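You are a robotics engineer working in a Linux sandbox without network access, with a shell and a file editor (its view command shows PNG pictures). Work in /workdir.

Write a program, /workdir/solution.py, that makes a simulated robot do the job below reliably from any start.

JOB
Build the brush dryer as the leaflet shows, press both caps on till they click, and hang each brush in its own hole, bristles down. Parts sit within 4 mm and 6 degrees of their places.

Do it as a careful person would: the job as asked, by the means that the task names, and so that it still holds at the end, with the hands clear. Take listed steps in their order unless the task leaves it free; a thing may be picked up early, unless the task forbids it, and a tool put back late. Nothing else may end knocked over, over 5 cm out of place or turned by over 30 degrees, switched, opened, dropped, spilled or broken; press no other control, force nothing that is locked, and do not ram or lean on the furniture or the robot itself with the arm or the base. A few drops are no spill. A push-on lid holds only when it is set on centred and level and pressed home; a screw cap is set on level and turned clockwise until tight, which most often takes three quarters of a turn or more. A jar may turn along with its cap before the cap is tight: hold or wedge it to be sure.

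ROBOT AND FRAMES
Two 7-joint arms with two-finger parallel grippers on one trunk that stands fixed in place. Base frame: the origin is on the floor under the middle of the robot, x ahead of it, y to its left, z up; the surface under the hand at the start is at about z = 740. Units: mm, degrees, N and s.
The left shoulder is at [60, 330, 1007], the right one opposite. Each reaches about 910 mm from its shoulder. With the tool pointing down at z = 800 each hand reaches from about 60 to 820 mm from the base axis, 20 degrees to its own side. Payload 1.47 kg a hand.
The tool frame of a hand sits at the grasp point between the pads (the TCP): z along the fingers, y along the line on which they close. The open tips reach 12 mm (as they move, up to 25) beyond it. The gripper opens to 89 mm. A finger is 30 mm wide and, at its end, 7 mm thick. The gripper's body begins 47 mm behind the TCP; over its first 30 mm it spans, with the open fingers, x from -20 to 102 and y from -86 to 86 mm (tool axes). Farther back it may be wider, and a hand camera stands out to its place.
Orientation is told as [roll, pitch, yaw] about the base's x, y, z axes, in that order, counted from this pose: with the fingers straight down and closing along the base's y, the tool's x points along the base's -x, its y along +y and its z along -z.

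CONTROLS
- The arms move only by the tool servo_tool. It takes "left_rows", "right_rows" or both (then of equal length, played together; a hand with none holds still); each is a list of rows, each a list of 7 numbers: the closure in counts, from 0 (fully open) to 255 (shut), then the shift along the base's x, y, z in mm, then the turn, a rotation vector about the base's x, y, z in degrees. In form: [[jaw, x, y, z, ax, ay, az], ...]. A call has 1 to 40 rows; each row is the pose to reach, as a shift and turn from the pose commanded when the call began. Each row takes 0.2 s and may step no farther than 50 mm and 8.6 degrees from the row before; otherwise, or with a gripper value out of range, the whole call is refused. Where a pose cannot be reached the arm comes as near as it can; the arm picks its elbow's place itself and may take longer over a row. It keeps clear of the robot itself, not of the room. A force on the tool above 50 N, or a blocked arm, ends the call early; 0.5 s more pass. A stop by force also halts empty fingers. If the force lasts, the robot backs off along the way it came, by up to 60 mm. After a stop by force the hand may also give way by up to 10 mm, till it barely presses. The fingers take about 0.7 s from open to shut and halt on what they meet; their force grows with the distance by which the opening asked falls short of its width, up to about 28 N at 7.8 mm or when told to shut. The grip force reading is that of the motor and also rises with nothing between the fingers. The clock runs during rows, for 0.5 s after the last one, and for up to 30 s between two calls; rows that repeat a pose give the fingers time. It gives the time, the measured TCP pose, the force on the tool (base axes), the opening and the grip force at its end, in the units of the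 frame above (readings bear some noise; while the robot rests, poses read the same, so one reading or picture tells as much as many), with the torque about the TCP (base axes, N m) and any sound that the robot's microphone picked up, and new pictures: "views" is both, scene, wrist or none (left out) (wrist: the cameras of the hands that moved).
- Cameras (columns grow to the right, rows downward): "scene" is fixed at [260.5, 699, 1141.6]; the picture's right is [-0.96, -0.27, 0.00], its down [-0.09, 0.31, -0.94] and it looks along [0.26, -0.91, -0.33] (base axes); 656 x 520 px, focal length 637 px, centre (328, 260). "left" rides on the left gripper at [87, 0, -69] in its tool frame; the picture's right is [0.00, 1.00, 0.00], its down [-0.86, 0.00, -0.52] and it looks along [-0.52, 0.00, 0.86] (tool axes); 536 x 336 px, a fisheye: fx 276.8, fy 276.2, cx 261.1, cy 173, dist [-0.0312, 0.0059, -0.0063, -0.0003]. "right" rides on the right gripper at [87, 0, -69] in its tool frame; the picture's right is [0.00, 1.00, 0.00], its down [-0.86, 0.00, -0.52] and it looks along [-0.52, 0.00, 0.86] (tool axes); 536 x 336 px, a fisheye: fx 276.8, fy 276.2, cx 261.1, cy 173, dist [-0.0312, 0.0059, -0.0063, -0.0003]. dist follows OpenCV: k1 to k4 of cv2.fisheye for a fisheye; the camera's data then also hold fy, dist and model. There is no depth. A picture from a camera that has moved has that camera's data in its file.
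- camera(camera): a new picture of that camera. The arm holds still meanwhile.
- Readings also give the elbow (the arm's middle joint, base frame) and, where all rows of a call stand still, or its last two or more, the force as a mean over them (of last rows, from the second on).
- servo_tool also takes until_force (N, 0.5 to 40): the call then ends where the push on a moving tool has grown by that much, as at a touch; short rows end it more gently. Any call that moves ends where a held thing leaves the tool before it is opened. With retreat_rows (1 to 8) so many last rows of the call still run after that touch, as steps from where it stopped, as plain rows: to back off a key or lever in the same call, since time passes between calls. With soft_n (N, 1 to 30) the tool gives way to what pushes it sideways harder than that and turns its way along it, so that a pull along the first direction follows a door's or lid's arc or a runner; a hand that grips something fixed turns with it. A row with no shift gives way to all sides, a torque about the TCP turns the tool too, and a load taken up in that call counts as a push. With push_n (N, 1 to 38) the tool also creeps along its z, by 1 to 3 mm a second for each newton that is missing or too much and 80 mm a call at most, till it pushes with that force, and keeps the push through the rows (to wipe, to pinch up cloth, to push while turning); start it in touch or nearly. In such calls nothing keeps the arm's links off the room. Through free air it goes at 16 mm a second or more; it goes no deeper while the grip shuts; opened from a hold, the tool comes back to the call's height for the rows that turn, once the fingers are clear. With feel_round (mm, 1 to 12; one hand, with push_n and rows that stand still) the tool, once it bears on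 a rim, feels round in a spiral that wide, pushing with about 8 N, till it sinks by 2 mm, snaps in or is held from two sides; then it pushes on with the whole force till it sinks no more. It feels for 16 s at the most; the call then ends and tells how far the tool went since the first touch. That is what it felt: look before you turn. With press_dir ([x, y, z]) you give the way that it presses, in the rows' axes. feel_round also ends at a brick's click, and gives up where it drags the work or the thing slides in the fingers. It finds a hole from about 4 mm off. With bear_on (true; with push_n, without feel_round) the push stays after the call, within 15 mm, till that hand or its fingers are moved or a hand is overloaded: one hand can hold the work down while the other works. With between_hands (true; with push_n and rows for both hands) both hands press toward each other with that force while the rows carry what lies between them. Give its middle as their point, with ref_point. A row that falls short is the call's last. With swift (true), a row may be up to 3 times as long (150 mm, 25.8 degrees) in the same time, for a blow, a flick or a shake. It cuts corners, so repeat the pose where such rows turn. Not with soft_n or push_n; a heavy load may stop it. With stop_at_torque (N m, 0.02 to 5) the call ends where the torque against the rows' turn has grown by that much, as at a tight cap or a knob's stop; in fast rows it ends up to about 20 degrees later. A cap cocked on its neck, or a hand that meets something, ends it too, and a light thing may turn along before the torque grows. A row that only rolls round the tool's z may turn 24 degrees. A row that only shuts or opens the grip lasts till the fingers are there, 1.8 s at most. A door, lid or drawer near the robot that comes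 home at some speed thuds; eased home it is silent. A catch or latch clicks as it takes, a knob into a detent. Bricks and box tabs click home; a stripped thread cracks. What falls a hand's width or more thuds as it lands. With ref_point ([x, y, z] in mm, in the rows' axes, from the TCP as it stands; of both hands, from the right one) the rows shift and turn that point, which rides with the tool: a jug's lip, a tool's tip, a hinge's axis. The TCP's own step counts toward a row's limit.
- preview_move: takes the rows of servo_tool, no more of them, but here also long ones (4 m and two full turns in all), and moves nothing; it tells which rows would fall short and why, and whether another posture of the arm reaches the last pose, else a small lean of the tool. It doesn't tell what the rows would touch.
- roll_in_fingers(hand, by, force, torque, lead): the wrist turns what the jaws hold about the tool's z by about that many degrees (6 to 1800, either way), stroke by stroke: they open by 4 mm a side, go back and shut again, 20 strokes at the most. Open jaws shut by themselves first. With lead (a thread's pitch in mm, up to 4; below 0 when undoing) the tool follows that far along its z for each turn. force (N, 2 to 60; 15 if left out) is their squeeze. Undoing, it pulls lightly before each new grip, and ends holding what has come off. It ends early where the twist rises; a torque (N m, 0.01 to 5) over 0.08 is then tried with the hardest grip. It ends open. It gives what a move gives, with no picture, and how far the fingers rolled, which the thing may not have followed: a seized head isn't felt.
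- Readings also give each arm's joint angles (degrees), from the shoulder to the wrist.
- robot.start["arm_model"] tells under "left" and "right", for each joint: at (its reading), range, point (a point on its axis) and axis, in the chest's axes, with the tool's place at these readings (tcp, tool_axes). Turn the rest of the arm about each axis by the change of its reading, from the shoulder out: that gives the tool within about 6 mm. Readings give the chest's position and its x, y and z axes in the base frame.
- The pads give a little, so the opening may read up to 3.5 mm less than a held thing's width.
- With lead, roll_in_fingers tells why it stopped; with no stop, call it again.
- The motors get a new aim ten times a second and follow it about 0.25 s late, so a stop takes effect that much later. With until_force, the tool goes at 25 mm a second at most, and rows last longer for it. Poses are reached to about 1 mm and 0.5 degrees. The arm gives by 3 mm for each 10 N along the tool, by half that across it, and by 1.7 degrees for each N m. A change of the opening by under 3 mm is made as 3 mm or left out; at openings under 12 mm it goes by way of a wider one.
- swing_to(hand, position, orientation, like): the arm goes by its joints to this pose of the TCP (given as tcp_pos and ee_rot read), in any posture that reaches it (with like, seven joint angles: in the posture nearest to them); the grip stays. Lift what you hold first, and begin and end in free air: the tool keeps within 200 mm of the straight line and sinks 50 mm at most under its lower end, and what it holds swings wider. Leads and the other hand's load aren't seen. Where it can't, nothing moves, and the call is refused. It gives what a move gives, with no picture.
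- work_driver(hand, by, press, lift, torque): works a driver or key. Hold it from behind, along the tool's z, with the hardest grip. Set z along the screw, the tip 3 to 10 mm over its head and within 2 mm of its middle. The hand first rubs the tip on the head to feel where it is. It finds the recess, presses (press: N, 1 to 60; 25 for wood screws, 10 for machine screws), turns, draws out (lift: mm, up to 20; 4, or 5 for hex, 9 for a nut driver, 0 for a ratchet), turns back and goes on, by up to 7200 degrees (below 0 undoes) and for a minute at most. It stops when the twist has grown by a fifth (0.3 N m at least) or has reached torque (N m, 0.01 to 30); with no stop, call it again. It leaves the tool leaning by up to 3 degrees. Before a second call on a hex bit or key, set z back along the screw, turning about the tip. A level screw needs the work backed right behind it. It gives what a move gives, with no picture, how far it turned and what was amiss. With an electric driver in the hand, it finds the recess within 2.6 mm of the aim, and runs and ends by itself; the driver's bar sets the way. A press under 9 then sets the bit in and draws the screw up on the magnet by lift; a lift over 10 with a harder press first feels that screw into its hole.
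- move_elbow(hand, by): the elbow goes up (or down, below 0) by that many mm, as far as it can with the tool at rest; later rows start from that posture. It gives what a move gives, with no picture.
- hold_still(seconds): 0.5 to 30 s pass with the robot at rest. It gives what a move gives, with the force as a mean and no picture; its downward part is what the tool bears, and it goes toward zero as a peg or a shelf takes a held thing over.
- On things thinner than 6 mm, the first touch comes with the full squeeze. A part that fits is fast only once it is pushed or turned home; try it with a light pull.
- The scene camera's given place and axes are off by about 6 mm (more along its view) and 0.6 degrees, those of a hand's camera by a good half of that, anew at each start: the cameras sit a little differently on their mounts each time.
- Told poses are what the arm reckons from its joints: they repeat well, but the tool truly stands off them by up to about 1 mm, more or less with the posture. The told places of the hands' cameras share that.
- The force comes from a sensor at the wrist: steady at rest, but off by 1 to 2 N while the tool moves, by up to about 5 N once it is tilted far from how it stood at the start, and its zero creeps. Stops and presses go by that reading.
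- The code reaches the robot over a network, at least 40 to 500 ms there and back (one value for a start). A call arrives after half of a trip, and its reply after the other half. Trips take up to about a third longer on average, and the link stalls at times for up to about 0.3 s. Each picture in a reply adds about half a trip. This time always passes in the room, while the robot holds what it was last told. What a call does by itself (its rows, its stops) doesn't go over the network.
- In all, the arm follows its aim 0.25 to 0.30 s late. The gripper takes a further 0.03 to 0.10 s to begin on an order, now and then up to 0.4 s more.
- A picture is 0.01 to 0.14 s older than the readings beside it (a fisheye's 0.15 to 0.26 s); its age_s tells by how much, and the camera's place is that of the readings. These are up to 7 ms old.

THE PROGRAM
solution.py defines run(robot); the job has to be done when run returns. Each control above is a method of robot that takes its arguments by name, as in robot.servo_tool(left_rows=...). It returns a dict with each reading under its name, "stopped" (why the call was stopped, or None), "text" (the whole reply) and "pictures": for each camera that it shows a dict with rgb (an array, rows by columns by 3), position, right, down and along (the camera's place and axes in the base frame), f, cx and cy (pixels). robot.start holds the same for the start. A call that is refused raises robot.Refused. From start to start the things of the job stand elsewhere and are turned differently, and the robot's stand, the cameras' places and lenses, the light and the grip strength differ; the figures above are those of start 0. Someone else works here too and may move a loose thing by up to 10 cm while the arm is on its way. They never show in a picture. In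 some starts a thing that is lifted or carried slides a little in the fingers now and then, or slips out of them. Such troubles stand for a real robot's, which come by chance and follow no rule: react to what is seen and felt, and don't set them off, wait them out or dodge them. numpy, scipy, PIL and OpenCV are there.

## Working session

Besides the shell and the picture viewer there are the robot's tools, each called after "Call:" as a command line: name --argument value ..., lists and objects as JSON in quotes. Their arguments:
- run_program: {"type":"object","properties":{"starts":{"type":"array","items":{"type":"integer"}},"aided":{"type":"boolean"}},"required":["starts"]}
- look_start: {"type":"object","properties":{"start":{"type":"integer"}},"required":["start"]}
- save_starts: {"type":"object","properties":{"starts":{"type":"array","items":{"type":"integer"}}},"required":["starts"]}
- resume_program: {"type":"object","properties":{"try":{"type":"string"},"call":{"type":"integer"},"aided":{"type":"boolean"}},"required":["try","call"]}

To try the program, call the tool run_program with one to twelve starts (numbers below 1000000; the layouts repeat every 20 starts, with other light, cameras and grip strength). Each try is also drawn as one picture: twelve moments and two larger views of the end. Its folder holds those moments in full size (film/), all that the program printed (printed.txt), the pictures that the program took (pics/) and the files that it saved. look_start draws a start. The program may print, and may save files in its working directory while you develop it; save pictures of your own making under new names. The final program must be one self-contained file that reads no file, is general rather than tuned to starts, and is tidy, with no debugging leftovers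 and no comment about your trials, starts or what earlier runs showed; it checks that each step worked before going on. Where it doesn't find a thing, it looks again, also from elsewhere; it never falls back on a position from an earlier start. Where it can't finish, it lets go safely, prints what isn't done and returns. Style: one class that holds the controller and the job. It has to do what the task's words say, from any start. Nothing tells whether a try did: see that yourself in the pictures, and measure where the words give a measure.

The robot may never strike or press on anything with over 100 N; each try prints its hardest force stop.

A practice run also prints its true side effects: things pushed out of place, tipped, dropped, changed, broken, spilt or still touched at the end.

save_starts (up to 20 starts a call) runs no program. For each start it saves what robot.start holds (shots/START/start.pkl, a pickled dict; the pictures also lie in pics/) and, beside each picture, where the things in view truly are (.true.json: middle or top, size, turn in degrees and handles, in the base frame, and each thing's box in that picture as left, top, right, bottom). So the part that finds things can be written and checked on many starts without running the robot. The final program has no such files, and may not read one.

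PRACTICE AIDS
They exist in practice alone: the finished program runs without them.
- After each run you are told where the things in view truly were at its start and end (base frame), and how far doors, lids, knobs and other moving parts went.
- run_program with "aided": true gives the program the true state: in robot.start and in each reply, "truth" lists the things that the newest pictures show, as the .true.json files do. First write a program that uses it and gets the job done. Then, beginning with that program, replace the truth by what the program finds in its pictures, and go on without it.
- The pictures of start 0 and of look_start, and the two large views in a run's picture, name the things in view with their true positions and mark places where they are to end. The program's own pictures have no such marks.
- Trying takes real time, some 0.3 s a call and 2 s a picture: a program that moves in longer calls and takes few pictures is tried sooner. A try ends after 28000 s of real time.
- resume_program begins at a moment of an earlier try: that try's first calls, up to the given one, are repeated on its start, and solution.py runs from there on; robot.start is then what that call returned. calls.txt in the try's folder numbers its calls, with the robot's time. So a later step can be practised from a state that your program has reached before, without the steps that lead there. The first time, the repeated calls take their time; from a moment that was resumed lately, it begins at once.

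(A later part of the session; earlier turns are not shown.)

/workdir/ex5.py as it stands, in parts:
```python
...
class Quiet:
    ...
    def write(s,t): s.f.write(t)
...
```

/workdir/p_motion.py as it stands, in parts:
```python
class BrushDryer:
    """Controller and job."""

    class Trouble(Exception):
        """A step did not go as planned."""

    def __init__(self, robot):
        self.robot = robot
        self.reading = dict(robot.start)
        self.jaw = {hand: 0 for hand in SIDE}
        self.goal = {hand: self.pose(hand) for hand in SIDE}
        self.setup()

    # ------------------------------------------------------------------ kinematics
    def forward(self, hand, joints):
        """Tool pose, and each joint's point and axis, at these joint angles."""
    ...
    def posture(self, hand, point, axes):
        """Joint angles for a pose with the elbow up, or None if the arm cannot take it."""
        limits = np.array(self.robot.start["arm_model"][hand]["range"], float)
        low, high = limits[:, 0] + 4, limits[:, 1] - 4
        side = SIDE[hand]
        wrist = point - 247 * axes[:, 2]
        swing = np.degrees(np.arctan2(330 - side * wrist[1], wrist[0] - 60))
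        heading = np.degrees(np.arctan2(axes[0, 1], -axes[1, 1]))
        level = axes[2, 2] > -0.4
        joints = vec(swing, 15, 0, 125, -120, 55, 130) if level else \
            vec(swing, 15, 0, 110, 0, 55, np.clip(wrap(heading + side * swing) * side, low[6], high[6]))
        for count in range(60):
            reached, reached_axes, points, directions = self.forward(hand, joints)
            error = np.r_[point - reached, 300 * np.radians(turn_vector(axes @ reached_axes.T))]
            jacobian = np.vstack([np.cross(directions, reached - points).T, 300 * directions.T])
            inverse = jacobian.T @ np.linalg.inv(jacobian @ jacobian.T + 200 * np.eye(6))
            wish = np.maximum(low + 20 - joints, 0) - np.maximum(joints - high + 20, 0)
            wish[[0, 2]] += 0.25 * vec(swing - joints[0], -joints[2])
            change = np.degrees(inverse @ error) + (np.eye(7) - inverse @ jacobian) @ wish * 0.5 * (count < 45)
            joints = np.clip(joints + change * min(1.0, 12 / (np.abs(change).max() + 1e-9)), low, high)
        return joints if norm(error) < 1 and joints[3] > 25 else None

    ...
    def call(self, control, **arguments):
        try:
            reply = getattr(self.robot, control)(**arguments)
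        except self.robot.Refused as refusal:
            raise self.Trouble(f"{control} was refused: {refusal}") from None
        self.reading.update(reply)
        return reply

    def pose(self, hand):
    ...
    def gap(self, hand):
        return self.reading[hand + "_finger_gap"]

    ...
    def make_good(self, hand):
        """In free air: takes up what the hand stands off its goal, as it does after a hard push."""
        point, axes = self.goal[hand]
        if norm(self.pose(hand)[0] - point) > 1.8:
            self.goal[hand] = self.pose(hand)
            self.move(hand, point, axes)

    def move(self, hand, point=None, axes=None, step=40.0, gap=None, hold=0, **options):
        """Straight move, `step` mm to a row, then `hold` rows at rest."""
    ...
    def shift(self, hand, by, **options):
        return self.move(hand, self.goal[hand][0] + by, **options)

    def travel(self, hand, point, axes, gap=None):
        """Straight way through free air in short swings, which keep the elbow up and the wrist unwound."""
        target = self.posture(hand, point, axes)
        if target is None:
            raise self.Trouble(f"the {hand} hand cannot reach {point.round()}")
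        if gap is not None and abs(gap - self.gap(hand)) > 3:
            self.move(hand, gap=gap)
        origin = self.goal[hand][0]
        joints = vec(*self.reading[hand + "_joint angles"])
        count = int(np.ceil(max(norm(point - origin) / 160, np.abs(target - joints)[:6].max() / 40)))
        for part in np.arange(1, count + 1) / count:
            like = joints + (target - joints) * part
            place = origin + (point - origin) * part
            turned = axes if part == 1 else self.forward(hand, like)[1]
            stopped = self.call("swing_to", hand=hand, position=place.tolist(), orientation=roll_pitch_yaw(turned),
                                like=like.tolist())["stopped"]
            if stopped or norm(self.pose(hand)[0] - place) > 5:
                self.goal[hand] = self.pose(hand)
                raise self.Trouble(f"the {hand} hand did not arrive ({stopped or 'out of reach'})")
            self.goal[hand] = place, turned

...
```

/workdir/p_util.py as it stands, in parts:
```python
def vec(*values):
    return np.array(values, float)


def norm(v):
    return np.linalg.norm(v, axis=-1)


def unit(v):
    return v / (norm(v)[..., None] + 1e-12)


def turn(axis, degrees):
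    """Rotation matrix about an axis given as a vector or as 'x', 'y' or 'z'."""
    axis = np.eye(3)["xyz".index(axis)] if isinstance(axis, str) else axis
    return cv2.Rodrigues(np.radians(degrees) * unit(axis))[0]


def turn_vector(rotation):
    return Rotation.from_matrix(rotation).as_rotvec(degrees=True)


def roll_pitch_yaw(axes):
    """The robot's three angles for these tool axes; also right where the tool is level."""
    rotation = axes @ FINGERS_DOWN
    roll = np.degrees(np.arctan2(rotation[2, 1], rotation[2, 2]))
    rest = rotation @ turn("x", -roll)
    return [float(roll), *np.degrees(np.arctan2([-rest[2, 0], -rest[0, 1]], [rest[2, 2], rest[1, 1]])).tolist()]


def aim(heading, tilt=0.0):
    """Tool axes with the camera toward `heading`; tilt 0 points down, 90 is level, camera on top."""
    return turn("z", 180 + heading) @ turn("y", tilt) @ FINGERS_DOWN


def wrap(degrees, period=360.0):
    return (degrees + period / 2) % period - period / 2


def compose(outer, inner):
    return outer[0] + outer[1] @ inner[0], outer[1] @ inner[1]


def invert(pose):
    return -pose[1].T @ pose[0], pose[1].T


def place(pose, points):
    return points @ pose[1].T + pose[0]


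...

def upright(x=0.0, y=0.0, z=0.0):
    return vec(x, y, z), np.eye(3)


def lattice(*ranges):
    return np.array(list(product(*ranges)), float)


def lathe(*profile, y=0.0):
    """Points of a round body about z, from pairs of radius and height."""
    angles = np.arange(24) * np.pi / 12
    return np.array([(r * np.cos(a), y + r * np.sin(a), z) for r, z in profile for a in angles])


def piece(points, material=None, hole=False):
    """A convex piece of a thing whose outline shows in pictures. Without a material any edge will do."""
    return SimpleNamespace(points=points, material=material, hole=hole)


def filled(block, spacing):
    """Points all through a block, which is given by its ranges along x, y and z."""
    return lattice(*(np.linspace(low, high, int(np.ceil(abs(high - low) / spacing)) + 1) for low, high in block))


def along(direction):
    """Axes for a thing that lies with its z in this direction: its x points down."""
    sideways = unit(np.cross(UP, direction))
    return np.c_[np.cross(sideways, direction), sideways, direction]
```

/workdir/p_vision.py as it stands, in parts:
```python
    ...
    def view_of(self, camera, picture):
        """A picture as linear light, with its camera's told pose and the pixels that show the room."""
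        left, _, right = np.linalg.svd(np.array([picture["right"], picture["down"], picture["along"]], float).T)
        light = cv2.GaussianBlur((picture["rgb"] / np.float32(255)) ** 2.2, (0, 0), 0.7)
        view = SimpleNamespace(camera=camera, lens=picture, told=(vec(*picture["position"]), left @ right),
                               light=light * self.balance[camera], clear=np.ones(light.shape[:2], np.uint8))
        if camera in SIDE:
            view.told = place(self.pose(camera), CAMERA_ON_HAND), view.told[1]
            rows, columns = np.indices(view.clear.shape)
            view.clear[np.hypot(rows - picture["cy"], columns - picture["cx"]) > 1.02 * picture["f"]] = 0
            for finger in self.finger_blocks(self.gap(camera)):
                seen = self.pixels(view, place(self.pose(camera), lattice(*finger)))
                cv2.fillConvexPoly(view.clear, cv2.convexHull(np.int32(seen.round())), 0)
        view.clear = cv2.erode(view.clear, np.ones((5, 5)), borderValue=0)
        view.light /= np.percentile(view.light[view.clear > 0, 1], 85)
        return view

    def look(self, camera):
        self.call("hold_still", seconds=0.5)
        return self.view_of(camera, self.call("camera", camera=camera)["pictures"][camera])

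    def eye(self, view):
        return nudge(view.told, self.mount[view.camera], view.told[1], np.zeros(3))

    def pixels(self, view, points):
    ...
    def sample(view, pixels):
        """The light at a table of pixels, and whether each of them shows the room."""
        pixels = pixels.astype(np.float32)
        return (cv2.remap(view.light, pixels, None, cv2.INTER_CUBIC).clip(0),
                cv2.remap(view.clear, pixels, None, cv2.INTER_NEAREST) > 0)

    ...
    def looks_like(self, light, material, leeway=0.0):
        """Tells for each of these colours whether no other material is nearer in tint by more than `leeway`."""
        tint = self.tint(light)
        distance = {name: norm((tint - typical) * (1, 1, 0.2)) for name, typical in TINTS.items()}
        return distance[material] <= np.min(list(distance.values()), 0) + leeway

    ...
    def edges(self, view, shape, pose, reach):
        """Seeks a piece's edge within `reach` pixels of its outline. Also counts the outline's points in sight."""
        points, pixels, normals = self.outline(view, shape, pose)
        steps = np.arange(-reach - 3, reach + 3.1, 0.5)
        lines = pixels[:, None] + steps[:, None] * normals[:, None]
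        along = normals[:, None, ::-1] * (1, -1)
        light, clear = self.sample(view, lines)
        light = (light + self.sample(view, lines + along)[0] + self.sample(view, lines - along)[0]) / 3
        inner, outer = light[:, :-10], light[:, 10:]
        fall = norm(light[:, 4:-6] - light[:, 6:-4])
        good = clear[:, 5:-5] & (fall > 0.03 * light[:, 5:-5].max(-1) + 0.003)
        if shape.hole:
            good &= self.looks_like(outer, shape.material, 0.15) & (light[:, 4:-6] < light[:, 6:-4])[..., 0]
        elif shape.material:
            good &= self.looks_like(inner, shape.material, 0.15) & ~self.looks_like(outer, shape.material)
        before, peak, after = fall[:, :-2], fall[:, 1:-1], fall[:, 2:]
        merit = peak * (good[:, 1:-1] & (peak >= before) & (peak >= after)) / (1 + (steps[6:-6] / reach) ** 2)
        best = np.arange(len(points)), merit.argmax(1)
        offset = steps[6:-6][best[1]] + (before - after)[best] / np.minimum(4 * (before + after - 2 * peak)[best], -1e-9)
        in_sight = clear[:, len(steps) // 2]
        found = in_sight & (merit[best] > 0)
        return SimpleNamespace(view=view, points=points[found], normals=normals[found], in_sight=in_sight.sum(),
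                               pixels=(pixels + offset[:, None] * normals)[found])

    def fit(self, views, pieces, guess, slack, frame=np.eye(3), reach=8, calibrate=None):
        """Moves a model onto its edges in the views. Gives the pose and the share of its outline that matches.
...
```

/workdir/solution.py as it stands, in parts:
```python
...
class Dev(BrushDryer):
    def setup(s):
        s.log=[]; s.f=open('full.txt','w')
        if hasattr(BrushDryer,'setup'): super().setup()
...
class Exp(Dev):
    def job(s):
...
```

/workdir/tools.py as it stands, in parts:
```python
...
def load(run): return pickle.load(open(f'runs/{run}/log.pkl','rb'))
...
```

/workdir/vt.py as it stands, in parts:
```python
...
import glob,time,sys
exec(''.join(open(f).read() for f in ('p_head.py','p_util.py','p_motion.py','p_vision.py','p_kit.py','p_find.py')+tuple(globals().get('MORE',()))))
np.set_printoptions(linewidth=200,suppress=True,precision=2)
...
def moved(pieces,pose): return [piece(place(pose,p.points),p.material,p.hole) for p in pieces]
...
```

```bash
cd /workdir && mkdir -p old && cp p_*.py old/ && cat > p_head.py <<'E'
"""Builds the brush dryer (posts, rail, caps) and hangs the six brushes in it.

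Lengths are in mm, angles in degrees. A pose is a pair (point, rotation matrix). A part's own
frame has z up as the part sits in the finished dryer.
"""
from contextlib import suppress
from itertools import product
from types import SimpleNamespace

import cv2
import numpy as np
from scipy.spatial.transform import Rotation

UP = np.array([0.0, 0.0, 1.0])
FINGERS_DOWN = np.diag([-1.0, 1.0, -1.0])
SIDE = {"left": 1, "right": -1}
OTHER = {"left": "right", "right": "left"}
TABLE_HEIGHT = 740
CAMERA_ON_HAND = np.array([87.0, 0.0, -69.0])
FULL_GAP, LOOKING_GAP = 88.8, 60
TAKING_PLAY, LEAVING_PLAY = 11, 7  # how much wider than a part the fingers open
STAND_OFF, LEVEL = 70, 88.5
ATTEMPTS = 4

# The kit, in the frame of its work board (origin in the middle of the top, x away from the robot).
BOARD_HALF, BOARD_THICKNESS = (140, 280), 8
FOOT_X, POST_Y, SOCKET_FLOOR, SOCKET_TOP = 55, 118, 6, 26
POST_LENGTH, RAIL_THICKNESS = 84, 14
BRUSHES = {  # handle diameter, length below the handle, y of the cradle, y of the hole
    "pink": (23, 70, -207, 87.5), "black": (21, 64, 251, 52.5), "teal": (19, 66, 167, 17.5),
    "red": (17, 61, -249, -17.5), "purple": (15, 62, 209, -52.5), "yellow": (13, 55, -165, -87.5)}

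TINTS = {  # log red/green, log blue/green, log brightness
    "board": (-0.13, -0.10, -0.50), "white": (0.02, -0.03, 0.00), "wood": (0.20, -0.35, -0.25),
    "pink": (0.44, 0.15, -0.25), "black": (0.02, 0.00, -1.15), "teal": (-0.63, -0.02, -0.65),
    "red": (0.78, 0.04, -0.75), "purple": (0.29, 0.54, -0.60), "yellow": (0.18, -0.84, -0.45)}

# From where the left hand views the whole board: x, y, z, heading, tilt. The right hand mirrors it.
SURVEY = ((-20, 250, 230, 0, 20), (-40, 70, 240, -90, 0), (-40, 70, 180, 0, 0), (-40, 70, 240, 90, 0),
          (-40, 0, 230, 0, 25))

# How far off a guess may be: three shifts and three turns.
AT_REST = (4, 4, 0.3, 0.2, 0.2, 3)
IN_SEAT = (3, 3, 2, 2, 2, 2)
ANYHOW = (10, 10, 8, 8, 8, 8)
E
python - <<'E'
import re
s=open('p_util.py').read()
s=s.replace('''def upright(''','''def backed(pose, by=STAND_OFF):
    return pose[0] - by * pose[1][:, 2], pose[1]


def is_level(axes):
    return axes[2, 2] > -0.4


def upright(''')
s=s.replace('''def filled(''','''def moved(pieces, pose):
    return [piece(place(pose, shape.points), shape.material, shape.hole) for shape in pieces]


def filled(''')
open('p_util.py','w').write(s)

s=open('p_motion.py').read()
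s=s.replace('''    """Controller and job."""

    class Trouble(Exception):
        """A step did not go as planned."""
''','''    """Controller and job. A step that does not go as planned raises RuntimeError."""
''').replace('self.Trouble','RuntimeError')
s=s.replace('''        self.setup()
''','''        self.mount = {camera: np.zeros(6) for camera in (*SIDE, "scene")}
        self.active = self.held = self.board = None
        self.clicked = False
        self.parts = []
''')
s=s.replace('''        level = axes[2, 2] > -0.4
''','').replace('if level else','if is_level(axes) else')
s=s.replace('''        self.reading.update(reply)
''','''        self.reading.update(reply)
        self.clicked |= "snap" in reply.get("text", "")
''')
s=s[:s.index('    def travel(')]+'''    def swings(self, hand, origin, pose, length=160, angle=30):
        """Splits a straight way into short swings: the tool's pose and the joint angles after each."""
        target = self.posture(hand, *pose)
        if target is None:
            raise RuntimeError(f"the {hand} hand cannot reach {pose[0].round()}")
        joints = vec(*self.reading[hand + "_joint angles"])
        count = int(np.ceil(max(norm(pose[0] - origin) / length, (np.abs(target - joints) / angle)[:6].max(),
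                                abs(target - joints)[6] / (3 * angle))))
        steps = zip(np.linspace(origin, pose[0], count + 1)[1:-1], np.linspace(joints, target, count + 1)[1:-1])
        return [((point, self.forward(hand, like)[1]), like) for point, like in steps] + [(pose, target)]

    def travel(self, hand, pose):
        """Straight way through free air, in swings that keep the elbow up and the wrist unwound."""
        for (point, axes), like in self.swings(hand, self.goal[hand][0], pose):
            stopped = self.call("swing_to", hand=hand, position=point.tolist(), orientation=roll_pitch_yaw(axes),
                                like=like.tolist())["stopped"]
            if stopped or norm(self.pose(hand)[0] - point) > 5:
                self.goal[hand] = self.pose(hand)
                raise RuntimeError(f"the {hand} hand did not arrive ({stopped or 'out of reach'})")
            self.goal[hand] = point, axes
'''
open('p_motion.py','w').write(s)

s=open('p_vision.py').read()
s=s.replace('light=light * self.balance[camera], clear','light=light, clear')
s=s.replace('''        along = normals[:, None, ::-1] * (1, -1)
''','''        aside = normals[:, None, ::-1] * (1, -1)
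''').replace('lines + along','lines + aside').replace('lines - along','lines - aside')
open('p_vision.py','w').write(s)
E
cat > p_kit.py <<'E'

    # ------------------------------------------------------------------ the kit

    def lay_out_kit(self):
        """Describes the parts, in the leaflet's order, each at the place where the board keeps it.

        A part goes to `seat` in the frame of its `base`, which is known by its `marks`. It meets the base
        `entry` above the seat and counts as in within `home` of it. A grasp is the tool's tilt, a height on
        the part's axis and the depth of that point along the fingers. `spins` are the sides from which the
        part can be taken, `turns` the ways in which it can sit.
        """
        def part(name, stored, rounding=0, **facts):
            return SimpleNamespace(name=name, pose=stored and compose(self.board, stored), rounding=rounding,
                                   done=False, **facts)

        any_way, square, sides = np.arange(-180, 180, 5), (0, 90, -90, 180), (POST_Y, -POST_Y)
        self.foot = part("foot", upright(FOOT_X), pieces=[
            piece(lattice((-8.4, 8.4), (y - 8.4, y + 8.4), (SOCKET_TOP,)), "white", hole=True) for y in sides])
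        self.posts = [part(
            f"{hand} post", upright(-104, 85 * side), material="wood", width=16, block=((-8, 8), (-8, 8), (0, 109)),
            pieces=[piece(lattice((-8, 8), (-8, 8), (0, POST_LENGTH)), "wood"), piece(lathe((4, 90), (4, 109)))],
            grasps=[(0, 74, 0), (LEVEL, 76, 18.5), (80, 72, 21)], spins=square, turns=square,
            base=self.foot, marks=self.foot.pieces, seat=vec(0, POST_Y * side, SOCKET_FLOOR),
            entry=20, home=8, force=8) for hand, side in SIDE.items()]
        standing = [piece(lattice((-8, 8), (y - 8, y + 8), (SOCKET_TOP, SOCKET_FLOOR + POST_LENGTH)), "wood")
                    for y in sides]
        holes = [(y, diameter - 5.5) for diameter, _, _, y in BRUSHES.values()] + [(y, 8.6) for y in sides]
        rail = (-15, 15), (-132, 132), (0, RAIL_THICKNESS)
        self.rail = part(
            "rail", upright(-38, 0, 10), material="wood", width=30, block=rail, pieces=[piece(lattice(*rail), "wood")]
            + [piece(lathe((bore / 2, RAIL_THICKNESS), y=y), "wood", hole=True) for y, bore in holes],
            grasps=[(0, 20, 0), (0, 26.5, 0)], spins=(90, -90), turns=(0,),
            base=self.foot, marks=standing, seat=vec(0, 0, SOCKET_FLOOR + POST_LENGTH), entry=25, home=6, force=8)
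        self.caps = [part(
            f"{hand} cap", None, material=None, width=19, block=((-9, 9), (-9, 9), (0, 17)),
            pieces=[piece(lathe((9.5, 0), (9.5, 15), (8, 17)))],
            grasps=[(0, 29, 0), (0, 35, 0), (LEVEL, 16.5, 18), (LEVEL, 16.5, 22)], spins=any_way, turns=any_way,
            base=self.rail, marks=self.rail.pieces, seat=vec(0, POST_Y * side, RAIL_THICKNESS + 0.5),
            entry=10.5, home=8.5, force=8) for hand, side in SIDE.items()]
        self.brushes = []
        for colour, (diameter, below, cradle_y, hole_y) in BRUSHES.items():
            radius = diameter / 2
            handle = lathe((radius, 0), (radius, 66), (radius - 1.5, 95), (radius - 2.3, 97.2), (radius - 4, 98))
            self.brushes.append(part(
                f"{colour} brush", (vec(-32, cradle_y, 9.5 + radius), along(vec(1, 0, 0))), material=colour,
                width=diameter, block=((-radius, radius), (-radius, radius), (-below, 98)), rounding=radius,
                pieces=[piece(handle, colour), piece(lathe((radius - 3.5, -45), (radius - 3.5, -10)))],
                grasps=[(LEVEL, height, depth) for height in (43, 56, 30) for depth in (13, 16, 20.5)],
                spins=any_way, turns=any_way, base=self.rail, marks=self.rail.pieces,
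                seat=vec(0, hole_y, RAIL_THICKNESS), entry=below, home=4, force=3))
        self.parts = [*self.posts, self.rail, *self.caps, *self.brushes]

    def clutter(self, without=None):
        """The blocks that stand on the board and round it, each with its pose and the radius of its edges."""
        blocks = [((14, 99), (-141, 141), (0, 12)), ((175, 500), (-250, 250), (-8, 70)),
                  ((215, 500), (-250, 250), (70, 270)), ((-600, 600), (-900, -500), (-8, 900)),
                  ((-140, 140), (-280, 280), (-40, 0)), ((-600, 600), (-900, 900), (-900, -BOARD_THICKNESS))]
        for side in (1, -1):
            blocks += [((40, 70), (103 * side, 133 * side), (0, SOCKET_TOP)),
                       ((-118, -90), (71 * side, 99 * side), (0, 12)), ((-54, -21), (80 * side, 90 * side), (0, 10))]
        for diameter, _, y, _ in BRUSHES.values():
            blocks += [(x, (y - diameter / 2 - 4.5, y + diameter / 2 + 4.5), (0, diameter + 8))
                       for x in ((-21, -13), (40, 47))]
        return [(self.board, block, 0) for block in blocks] + [
            (part.pose, part.block, part.rounding) for part in self.parts if part.pose and part is not without]

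    def ground(self, points):
        """Points of the board's frame, set down on the board or the table."""
        beside = (np.abs(points[..., :2]) > BOARD_HALF).any(-1, keepdims=True)
        return place(self.board, points * (1, 1, 0) - BOARD_THICKNESS * UP * beside)

    @staticmethod
    def seat(part, angle=0):
        return compose(part.base.pose, (part.seat, turn("z", angle)))

    def sits(self, part):
        """Whether the part was last seen in its seat. A cap may still wait to be pressed home."""
        point, axes = compose(invert(self.seat(part)), part.pose)
        return bool(norm(point[:2]) < 4 and -4 < point[2] < part.home and axes[2, 2] > np.cos(np.radians(6))
                    and (part is not self.rail or axes[0, 0] > np.cos(np.radians(6))))
E
cat > p_plan.py <<'E'

    # ------------------------------------------------------------------ room to move

    @staticmethod
    def finger_blocks(gap):
        """The blocks that make up the two fingers, in the tool frame."""
        tip = np.interp(gap, (30, 44, 67, 89), (25, 23.7, 19.3, 12))
        blocks = [((-13, 15), (0, 7), (0, -13)), ((-14, 16), (0, 13), (-13, -40)),
                  ((-17, 17), (0, 22), (-36, -75)), ((-8, 8), (22, 50), (-55, -85))]
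        return [(x, side * (vec(*y) + gap / 2), vec(*z) + tip) for x, y, z in blocks for side in (1, -1)]

    def hand_points(self, gap):
        body = [((-28, 38), (-56, 56), (-47, -75)), ((-60, 52), (-52, 52), (-75, -260)),
                ((30, 115), (-22, 22), (-52, -105))]
        return np.vstack([filled(block, 7) for block in self.finger_blocks(gap)]
                         + [filled(block, 18) for block in body])

    def room(self, hand, points, without=None):
        """How far these points of a hand stay from each thing about; below 0 where they reach into it."""
        other_hand = (self.rest(OTHER[hand]), ((-60, 115), (-90, 90), (-400, 25)), 0)
        distances = []
        for pose, block, rounding in self.clutter(without) + [other_hand]:
            low, high = np.sort(block).T
            beyond = np.abs(place(invert(pose), points) - (low + high) / 2) - (high - low) / 2 + rounding
            distances.append((norm(beyond.clip(0)) + beyond.max(1).clip(max=0)).min() - rounding)
        return np.array(distances)

    def rest(self, hand):
        return vec(430, self.board[0][1] + 330 * SIDE[hand], 1020), aim(0)

    def go(self, hand, pose, gap=None):
        """Takes a hand to a pose by the lowest way that is clear. The other hand makes room first."""
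        if self.active == OTHER[hand]:
            self.go(self.active, self.rest(self.active))
        self.active = hand
        start = self.goal[hand]
        points = self.hand_points(self.gap(hand))
        if self.held:
            points = np.vstack([points, place(invert(self.held.grip), filled(self.held.part.block, 8))])
        for height in range(int(min(start[0][2], pose[0][2])), 1100, 20):
            up, over = ((point + UP * max(height - point[2], 0), axes) for point, axes in (start, pose))
            way = [(point, start[1]) for point in np.linspace(start[0], up[0], 4)] \
                + [step for step, _ in self.swings(hand, up[0], over, 25, 5)]
            clouds = [place(step, points) for step in way]
            ends = place(start, points), place(pose, points)
            if all(self.room(hand, cloud).min() >= min(20, *(0.3 * norm(cloud - end).max() - 3 for end in ends))
                   for cloud in clouds):
                break
        else:
            up, over = ((point + UP * max(1100 - point[2], 0), axes) for point, axes in (start, pose))
        if up[0][2] > start[0][2]:
            self.move(hand, *up, step=30)
        self.travel(hand, over)
        if over[0][2] > pose[0][2] or gap is not None and abs(gap - self.gap(hand)) > 3:
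            self.move(hand, *pose, step=25, gap=gap)

    def hands_for(self, point):
        """Both hands, first the one on whose side the point lies."""
        return sorted(SIDE, key=lambda hand: -SIDE[hand] * (point[1] - 0.9 * self.board[0][1]))

    def choose(self, hand, part, poses, gap):
        """Picks the handiest of these tool poses. Gives its index and its room, or None if none will do."""
        points, usual = self.hand_points(gap), [aim(-SIDE[hand], tilt) for tilt in (0, LEVEL)]
        ranking = []
        for index, pose in enumerate(poses):
            if pose[1][2, 2] < 0.1 and pose[1][2, 0] > -0.5:
                room = self.room(hand, place(pose, points), without=part)
                awkward = min(norm(turn_vector(pose[1] @ axes.T)) for axes in usual)
                if room.min() > 0.5:
                    ranking.append((np.sum((7 - room).clip(0) ** 2) + awkward / 2, index, room.min()))
        for _, index, room in sorted(ranking)[:20]:
            if all(self.posture(hand, *backed(poses[index], by)) is not None for by in (0, STAND_OFF)):
                return index, room
        return None

    def plan(self, part):
        """Chooses the hand, its pose on the part (the grip), and how the part is to be turned in its seat."""
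        for hand in self.hands_for((part.pose[0] + self.seat(part)[0]) / 2):
            plans = []
            for tilt, height, depth in part.grasps:
                grips = [backed((UP * height, aim(spin, tilt)), depth) for spin in part.spins]
                taking = self.choose(hand, part, [compose(part.pose, grip) for grip in grips], part.width + TAKING_PLAY)
                leaving = taking and self.choose(hand, part, [compose(self.seat(part, angle), grips[taking[0]])
                                                              for angle in part.turns], part.width + LEAVING_PLAY)
                if leaving:
                    plans.append((min(taking[1], leaving[1]), hand, grips[taking[0]], part.turns[leaving[0]]))
                    if plans[-1][0] > 2:
                        break
            if plans:
                return max(plans, key=lambda plan: plan[0])[1:]
        raise RuntimeError("no hand can take it as it lies")
E
cat > p_find.py <<'E'

    # ------------------------------------------------------------------ finding things

    def view_from(self, hand, point, axes):
        """A picture from this pose, or from as little above it as leaves room."""
        points = self.hand_points(LOOKING_GAP)
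        while point[2] < 1100 and self.room(hand, place((point, axes), points)).min() < 20:
            point = point + 10 * UP
        self.go(hand, (point, axes), LOOKING_GAP)
        return self.look(hand)

    def views_from(self, stations):
        """Pictures from those of these stations (hand, point, tool axes) that can be reached."""
        views = []
        for station in stations:
            with suppress(RuntimeError):
                views.append(self.view_from(*station))
        if not views:
            raise RuntimeError("no camera can get there")
        return views

    def survey(self, ahead=0):
        return self.views_from((hand, place(self.board, vec(x + ahead, y * side, z)), aim(heading * side, tilt))
                               for hand, side in SIDE.items() for x, y, z, heading, tilt in SURVEY)

    def rough_board(self, views):
        """The board's pose from the largest green patch on the table, or None."""
        points = lattice(np.arange(100, 1000, 4), np.arange(-700, 700, 4), (TABLE_HEIGHT + BOARD_THICKNESS,))
        points = points.reshape(225, 350, 3)
        green, seen = np.zeros((2, *points.shape[:2]))
        for view in views:
            light, clear = self.sample(view, self.pixels(view, points))
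            tint = self.tint(cv2.blur(light, (3, 3)))
            if clear.any():
                tint -= np.median(tint[clear & (tint[..., 2] >= np.percentile(tint[clear, 2], 70))], 0)
                green += clear & (tint[..., 0] < -0.08) & (tint[..., 1] < 0.04) & (tint[..., 2] > -1.2)
                seen += clear
        mask = cv2.morphologyEx(np.uint8(green > 0.4 * seen), cv2.MORPH_OPEN, np.ones((3, 3)))
        _, labels, stats, _ = cv2.connectedComponentsWithStats(cv2.dilate(mask, np.ones((5, 5))))
        if len(stats) < 2:
            return None
        patch = points[(labels == 1 + stats[1:, cv2.CC_STAT_AREA].argmax()) & (mask > 0)]
        middle, size, angle = cv2.minAreaRect(np.float32(patch[:, :2]))
        if np.abs(np.sort(size) / 2 - BOARD_HALF).max() > 50:
            return None
        return vec(*middle, patch[0, 2]), turn("z", wrap(angle + 90 * (size[0] > size[1]), 180))

    def fit_board(self, views, calibrate=False):
        """Measures the board in a survey, and carries along all that is on it. Tells whether that worked.

        With `calibrate`, which needs the kit as it comes, it also finds how the cameras sit on the hands.
        """
        x, y = BOARD_HALF
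        marks = [piece(lattice((-x, x), (-y, y), (0, -BOARD_THICKNESS)), "board")]
        guess, poses = self.rough_board(views) or self.board, []
        for hand in SIDE:
            own = [view for view in views if view.camera == hand]
            if not own:
                return False
            pose, share = self.fit(own, marks, guess, (20, 20, 0.1, 0.01, 0.01, 5), reach=24)
            if calibrate:
                kit = [shape for part in (self.foot, self.rail)
                       for shape in moved(part.pieces, compose(invert(self.board), part.pose))]
                pose, share = self.fit(own, marks + kit, pose, (5, 5, 1, 0.01, 0.01, 2), reach=6, calibrate=hand)
            if share < 0.4:
                return False
            poses.append(pose)
        board = (poses[0][0] + poses[1][0]) / 2, turn("z", np.mean([turn_vector(axes)[2] for _, axes in poses]))
        for part in (self.foot, *self.parts):
            part.pose = part.pose and compose(board, compose(invert(self.board), part.pose))
        self.board = board
        return True

    def spots(self, part, views):
        """Places where a loose part may lie, the likeliest first, each with the way it stretches."""
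        grid = lattice(np.arange(-230, 150 if part in self.caps else 180, 2), np.arange(-490, 490, 2), (0,))
        grid = grid.reshape(-1, 490, 3)
        points = self.ground(grid) + UP * (16 if part in self.caps else 10)
        across, down = np.mgrid[-9:10, -9:10] * 2
        radius, sector = np.hypot(across, down), np.floor(np.arctan2(down, across) / np.pi * 4) % 8
        total, seen = np.zeros((2, *grid.shape[:2]))
        for view in views:
            rest = SimpleNamespace(**{**vars(view), "clear": view.clear.copy()})
            for pose, block, _ in self.clutter(without=part):
                if np.ptp(block[0]) < 200 and (part in self.caps or pose is not self.board):
                    corners = self.pixels(view, place(pose, filled(np.sort(block) + (-4, 4), 40)))
                    cv2.fillConvexPoly(rest.clear, cv2.convexHull(np.int32(corners.round())), 0)
            light, clear = self.sample(rest, self.pixels(view, points))
            if part in self.caps:
                shine = np.log(light.min(-1) + 0.02)
                disc, *ring = (cv2.filter2D(shine, -1, zone / zone.sum()) for zone in [radius < 7]
                               + [(radius > 11) & (radius < 17) & (sector == k) for k in range(8)])
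                likeness = (disc - np.sort(ring, 0)[-2]).clip(-0.05, 0.3) * self.looks_like(light, "white", 0.1)
            else:
                likeness = self.looks_like(light, part.material) - 0.5
            weight = clear * (300 / norm(points - self.eye(view)[0])) ** 3
            total, seen = total + weight * likeness, seen + weight
        likeness = total / (seen + 0.2)
        count, labels = cv2.connectedComponents(np.uint8(likeness > 0.03))
        spots = []
        for label in range(1, count):
            patch, weights = grid[labels == label], likeness[labels == label]
            middle = np.average(patch, 0, weights)
            way = np.linalg.svd(patch - middle, full_matrices=False)[2][0]
            expected = 0 if part in self.caps else np.ptp(part.pieces[0].points, axis=0).max() * part.width
            merit = -abs(np.log(4 * len(patch) / expected)) if expected else weights.max()
            spots.append((merit, self.ground(middle), self.board[1] @ way))
        return [spot[1:] for spot in sorted(spots, key=lambda spot: -spot[0]) if spot[0] > -1.6]

    def stances(self, part, spot, way):
        """The poses in which a part can rest at a spot, stretching this way."""
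        points = part.pieces[0].points
        middle = (points.min(0) + points.max(0)) / 2
        if part in self.caps:
            turns = [np.eye(3), turn("x", 180)] + [along(turn("z", angle)[0]) for angle in range(0, 360, 30)]
        elif part is self.rail:
            turns = [np.c_[np.cross(end, UP), end, UP] for end in (way, -way)]
        else:
            turns = [along(way), along(-way)] + [np.eye(3)] * (part in self.posts)
        return [(spot - axes @ middle - UP * ((points - middle) @ axes[2]).min(), axes) for axes in turns]

    def shading(self, views, pose):
        """How well the light on a cap in this pose agrees with the views: up is bright, its hole dark."""
        barrel = lathe((9.5, 3), (9.5, 7), (9.5, 11), (9.5, 14))
        top, rim, hole = lathe((2, 17), (4, 17), (6, 17)), lathe((6.8, 0)), lathe((1, 0), (2.5, 0))
        points = place(pose, np.vstack([barrel, top, rim, hole]))
        normals = np.vstack([unit(barrel * (1, 1, 0)), 0 * top + UP, 0 * rim - UP, 0 * hole - UP]) @ pose[1].T
        shade = 0.6 * normals[:, 2].clip(0) - (np.arange(len(points)) >= len(points) - len(hole))
        expected, actual = [], []
        for view in views:
            light, clear = self.sample(view, self.pixels(view, points)[None])
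            facing = clear[0] & ((unit(self.eye(view)[0] - points) * normals).sum(1) > 0.2)
            if facing.any():
                shine = np.log(light[0, facing].mean(-1) + 0.02)
                expected.extend(shade[facing] - shade[facing].mean())
                actual.extend(shine - shine.mean())
        return np.dot(expected, actual) / (norm(vec(*expected)) * np.hypot(norm(vec(*actual)), 0.7) + 1e-9)

    def match(self, part, views, guess, slack, reach=8):
        """Fits a part that is not in the hand. Gives its pose and how sure that is, up to 1."""
        pieces = part.pieces
        if part in self.posts and guess[1][2, 2] > 0.9:
            pieces = [piece(np.maximum(pieces[0].points, (-8, -8, part.entry)), part.material)]
        pose, share = self.fit(views, pieces, guess, slack, reach=reach)
        return pose, share * self.shading(views, pose) if part in self.caps else share

    def examine(self, part, guesses):
        """Looks at a place from three sides. Tells whether the part is there, near one of these poses."""
        middle = place(guesses[0], part.pieces[0].points).mean(0)
        hand, over = self.hands_for(middle)[0], middle + UP * (STAND_OFF if part in self.caps else 120)
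        views = self.views_from([(hand, over - vec(60, 0, 0), aim(90)), (hand, over - vec(60, 0, 0), aim(-90)),
                                 (hand, over, aim(0))])
        slack, reach = ((4, 4, 0.5, 0.2, 0.2, 15), 6) if part in self.caps else (ANYHOW, 16)
        pose, sure = max((self.match(part, views, guess, slack, reach) for guess in guesses), key=lambda fit: fit[1])
        part.pose = pose if sure > (0.45 if part in self.caps else 0.35) else None
        return part.pose is not None

    def find(self, part):
        """Finds how a part lies: where it was last seen, or else anywhere on the table."""
        if part.pose:
            guesses = [part.pose]
            if part in self.caps:
                guesses += self.stances(part, self.ground(place(invert(self.board), place(part.pose, 8.5 * UP))), None)
            if self.examine(part, guesses):
                return
        for ahead in (0, 80):
            views = self.survey(ahead)
            self.fit_board(views)
            if any(self.examine(part, self.stances(part, *spot)) for spot in self.spots(part, views)[:3]):
                return
        raise RuntimeError("it is nowhere to be seen")

    def find_kit(self):
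        """Finds the board, how the cameras sit, and where the two caps are."""
        views = [self.view_of(camera, picture) for camera, picture in self.robot.start["pictures"].items()]
        self.board = self.rough_board(views)
        for x, (hand, side) in product((380, 500), SIDE.items()):
            if not self.board:
                self.travel(hand, (vec(x, 200 * side, 1100), aim(0, 20)))
                views.append(self.look(hand))
                self.board = self.rough_board(views)
        if not self.board:
            raise RuntimeError("the work board is nowhere to be seen")
        self.lay_out_kit()
        for hand in SIDE:
            self.travel(hand, self.rest(hand))
        for ahead in (0, 40):
            views = self.survey(ahead)
            if self.fit_board(views, calibrate=True):
                spots = [spot for spot, _ in self.spots(self.caps[0], views)[:2]]
                for cap, spot in zip(self.caps, sorted(spots, key=lambda spot: -spot[1])):
                    cap.pose = upright(*spot)
                return
        raise RuntimeError("the work board could not be measured")
E
cat > p_job.py <<'E'

    # ------------------------------------------------------------------ handling a part

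    def holds(self, hand, part):
        return -4 < self.gap(hand) - part.width < 3

    def measure_base(self, hand, part):
        """Measures what the part goes into, with the hand that will bring it."""
        for tilt in (0, 25):
            view = self.view_from(hand, *backed((self.seat(part)[0] + UP * part.entry, aim(0, tilt)), 85))
            pose, share = self.fit([view], part.marks, part.base.pose, (4, 4, 0.3, 0.1, 0.1, 0.5))
            if share > 0.4:
                part.base.pose = pose
                return
        self.fit_board(self.survey())
        raise RuntimeError(f"the {part.base.name} is not as expected")

    def measure_grip(self, hand):
        """Sees how the part sits in the fingers, in which it may have slid."""
        view, tool = self.look(hand), self.pose(hand)
        if not self.holds(hand, self.held.part):
            raise RuntimeError("it slipped out of the fingers")
        slack = (5, 0.5, 5, 0.5, 1.5, 0.5) if is_level(tool[1]) else (0.7, 0.5, 4, 0.2, 0.4, 0.3)
        pose, share = self.fit([view], self.held.part.pieces, compose(tool, invert(self.held.grip)), slack, tool[1], 16)
        if share > 0.3:
            self.held.grip = compose(invert(pose), tool)

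    def take(self, hand, part, grip):
        """Has a last look at the part, grips it and lifts it."""
        self.go(hand, backed(compose(part.pose, grip)), LOOKING_GAP)
        pose, sure = self.match(part, [self.look(hand)], part.pose, AT_REST)
        if sure < 0.3:
            raise RuntimeError("it is not where it was")
        part.pose, lift = pose, 15 + (part.entry if self.sits(part) else 25)
        self.move(hand, *backed(compose(pose, grip), 50), gap=part.width + TAKING_PLAY, hold=1)
        if self.move(hand, *compose(pose, grip), step=5, until_force=6):
            raise RuntimeError("the fingers met something")
        self.move(hand, gap=0, hold=3)
        if not self.holds(hand, part):
            raise RuntimeError("the fingers missed it")
        self.held, part.pose = SimpleNamespace(part=part, grip=grip, origin=pose), None
        self.shift(hand, UP * lift, step=15)

    def lower(self, hand, target, by):
        """Lowers the held part till it bears on something. Gives its height over the target pose."""
        self.shift(hand, -UP * by, step=3, until_force=self.held.part.force)
        return (compose(self.pose(hand), invert(self.held.grip))[0] - target[0])[2]

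    def insert(self, hand, part, seat):
        """Brings the held part over its seat and lowers it in. Where it meets the rim, it tries a little aside."""
        def above(clearance):
            point, axes = compose(seat, self.held.grip)
            return point + UP * (part.entry + clearance), axes

        if is_level(above(20)[1]):
            self.go(hand, backed(above(20)))
            self.move(hand, *above(20), step=20)
        else:
            self.go(hand, above(20))
        asides = sorted(lattice(*[np.arange(-2, 3) * 1.2] * 2, (0,)), key=norm)
        for count, aside in enumerate(asides[:21]):
            if count % 5 == 0:
                self.measure_grip(hand)
            point, axes = above(6)
            self.move(hand, point + aside, axes, step=10)
            if self.lower(hand, seat, part.entry + 16) < part.home:
                return
            self.move(hand, point + aside, step=10)
        raise RuntimeError("it does not go in")

    def release(self, hand):
        """Takes the load off the held part, opens just enough, and draws back."""
        self.shift(hand, 1.2 * UP, hold=1)
        part = self.held.part
        part.pose, self.held = compose(self.pose(hand), invert(self.held.grip)), None
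        self.move(hand, gap=self.gap(hand) + LEAVING_PLAY, hold=2)
        self.move(hand, *backed(self.goal[hand]), step=12)

    def let_go(self):
        """After a trouble: sets down what is still held, where it was taken, and frees the hand."""
        hand = self.active
        if self.held and self.holds(hand, self.held.part):
            with suppress(RuntimeError):
                point, axes = compose(self.held.origin, self.held.grip)
                self.go(hand, (point + 40 * UP, axes))
            if self.holds(hand, self.held.part):
                with suppress(RuntimeError):
                    self.lower(hand, self.held.origin, self.goal[hand][0][2] - TABLE_HEIGHT)
                with suppress(RuntimeError):
                    self.release(hand)
        elif hand:
            with suppress(RuntimeError):
                self.move(hand, gap=max(self.gap(hand) + LEAVING_PLAY, 30), hold=2)
                if self.room(hand, place(self.goal[hand], self.hand_points(30))).min() < 30:
                    self.move(hand, *backed(self.goal[hand], 50), step=12)
        self.held = None

    def press(self, cap):
        """Pushes a cap home with the shut fingertips, harder by steps till it clicks."""
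        poses = [(cap.pose[0] + UP * (17 + 25 + 12), aim(heading)) for heading in cap.turns]
        for hand in self.hands_for(cap.pose[0]):
            choice = self.choose(hand, cap, [backed(pose, -20) for pose in poses], 0)
            if choice:
                break
        else:
            raise RuntimeError("there is no room to press it")
        pose = poses[choice[0]]
        self.go(hand, backed(pose, 15), gap=0)
        self.move(hand, *pose, step=10, hold=2)
        if not self.shift(hand, -25 * UP, step=2, until_force=4):
            raise RuntimeError("the fingers did not meet it")
        for force in (15, 23, 31, 38, 38):
            if not self.clicked:
                self.move(hand, hold=7, push_n=force)
        self.move(hand, *backed(pose, 50), step=30)
        self.make_good(hand)
        if not self.clicked:
            raise RuntimeError("it did not click")

    # ------------------------------------------------------------------ the job

    def confirm(self, part):
        """Looks whether the part from which the hand has just drawn back is in its seat."""
        self.move(self.active, gap=LOOKING_GAP)
        pose, sure = self.match(part, [self.look(self.active)], part.pose, IN_SEAT)
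        if sure > 0.3:
            part.pose = pose
        if sure <= 0.3 or not self.sits(part):
            raise RuntimeError("it is not seen in its seat")

    def attach(self, part, unsure=False):
        """Gets one part into its seat, from wherever it is. Tells whether that worked."""
        self.clicked = False
        for attempt in range(ATTEMPTS):
            try:
                if attempt or unsure:
                    self.find(part)
                if not self.sits(part):
                    hand, grip, angle = self.plan(part)
                    self.measure_base(hand, part)
                    self.take(hand, part, grip)
                    self.clicked = False
                    self.insert(hand, part, self.seat(part, angle))
                    self.release(hand)
                    self.confirm(part)
                if part in self.caps and not self.clicked:
                    self.press(part)
                    self.confirm(part)
                return True
            except RuntimeError as trouble:
                print(f"{part.name}: {trouble}")
                self.let_go()
        return False

    def build(self):
        for part in self.parts:
            part.done = self.attach(part, unsure=part in self.caps)
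            if not part.done and part not in self.brushes:
                return

    def run(self):
        try:
            self.find_kit()
            self.build()
        except RuntimeError as trouble:
            print(trouble)
        if self.active:
            with suppress(RuntimeError):
                self.go(self.active, self.rest(self.active), FULL_GAP)
        left = [part.name for part in self.parts if not part.done] if self.parts else ["the whole dryer"]
        print("Not done: " + ", ".join(left) if left else "The dryer is built and all brushes hang in it.")
E
cat > p_tail.py <<'E'


def run(robot):
    BrushDryer(robot).run()
E
cat > mk.sh <<'E'
#!/bin/bash
cd /workdir; cat p_head.py p_util.py p_motion.py p_kit.py p_plan.py p_vision.py p_find.py p_job.py p_tail.py "$@" > solution.py && python3 -c "import solution" && wc -l solution.py
E
./mk.sh; python - <<'E'
import pickle
for s in range(20):
    d=pickle.load(open(f'/workdir/shots/{s}/start.pkl','rb')); print(s,d['left_tcp_pos'],d['right_tcp_pos'],d['left_ee_rot'][2],d['right_ee_rot'][2])
print(d['arm_model']['left']['range'])
E
grep -h -i "heard\|left the tool" runs/021_start2[04]/full.txt | head
```

```text
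943 solution.py
0 [387.6, 54.6, 1094.4] [421.7, -327.8, 1027.7] 0.0 0.0
1 [390.0, 31.9, 1094.1] [456.5, -373.1, 1037.3] 0.0 0.0
2 [468.7, 206.6, 989.1] [436.3, -155.7, 1056.6] 0.1 -0.1
3 [492.0, 99.4, 1024.0] [372.7, -274.6, 1069.8] 0.0 0.0
4 [495.7, 96.3, 1006.8] [382.7, -259.2, 1083.5] 0.1 0.2
5 [449.1, 111.8, 995.5] [420.3, -329.2, 1041.3] 0.1 0.0
6 [372.6, 123.2, 1083.6] [525.0, -315.5, 988.2] 0.1 0.0
7 [430.8, 246.8, 1080.3] [447.6, -117.6, 1042.4] 0.0 0.1
8 [378.8, 99.5, 1063.1] [381.5, -262.5, 1094.4] 0.1 0.0
9 [431.9, 167.3, 1025.9] [403.3, -225.6, 1054.5] 0.1 0.1
10 [439.0, 145.5, 1010.0] [422.1, -189.6, 1020.6] 0.0 0.1
11 [389.2, 46.1, 1094.9] [386.0, -255.3, 1094.5] 0.2 0.0
12 [386.0, 69.9, 1091.1] [404.5, -304.0, 1067.6] 0.1 0.0
13 [416.3, 201.9, 1058.8] [363.1, -146.6, 1092.4] 0.0 0.0
14 [384.5, 71.9, 1053.4] [445.2, -398.1, 1048.8] 0.0 0.0
15 [374.7, 113.4, 1075.5] [392.7, -244.3, 1073.0] -0.1 0.0
16 [375.0, 113.3, 1081.7] [413.0, -208.4, 1071.9] 0.1 0.1
17 [430.9, 168.9, 1020.0] [410.5, -213.5, 1084.2] 0.0 0.1
18 [451.6, 101.2, 1052.8] [538.0, -317.7, 993.0] -0.1 -0.1
19 [420.4, 194.4, 1012.7] [429.1, -173.3, 1042.2] 0.1 0.1
[[-175.0, 175.0], [-116.0, 118.0], [-175.0, 175.0], [-3.0, 181.0], [-175.0, 175.0], [-95.0, 178.0], [-175.0, 175.0]]
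     >> 151.4 heard: snap
     >> 190.6 heard: snap
     >> 150.2 heard: snap
     >> 186.5 heard: snap
     >> 386.0 heard: thud | stopped (right hand): the held thing left the tool; the commanded pose is now the measured one
TROUBLE yellow 6.9 (stopped (right hand): the held thing left the tool; the commanded pose is now t gap 0.0 at [ -27. -144.  957.]
```

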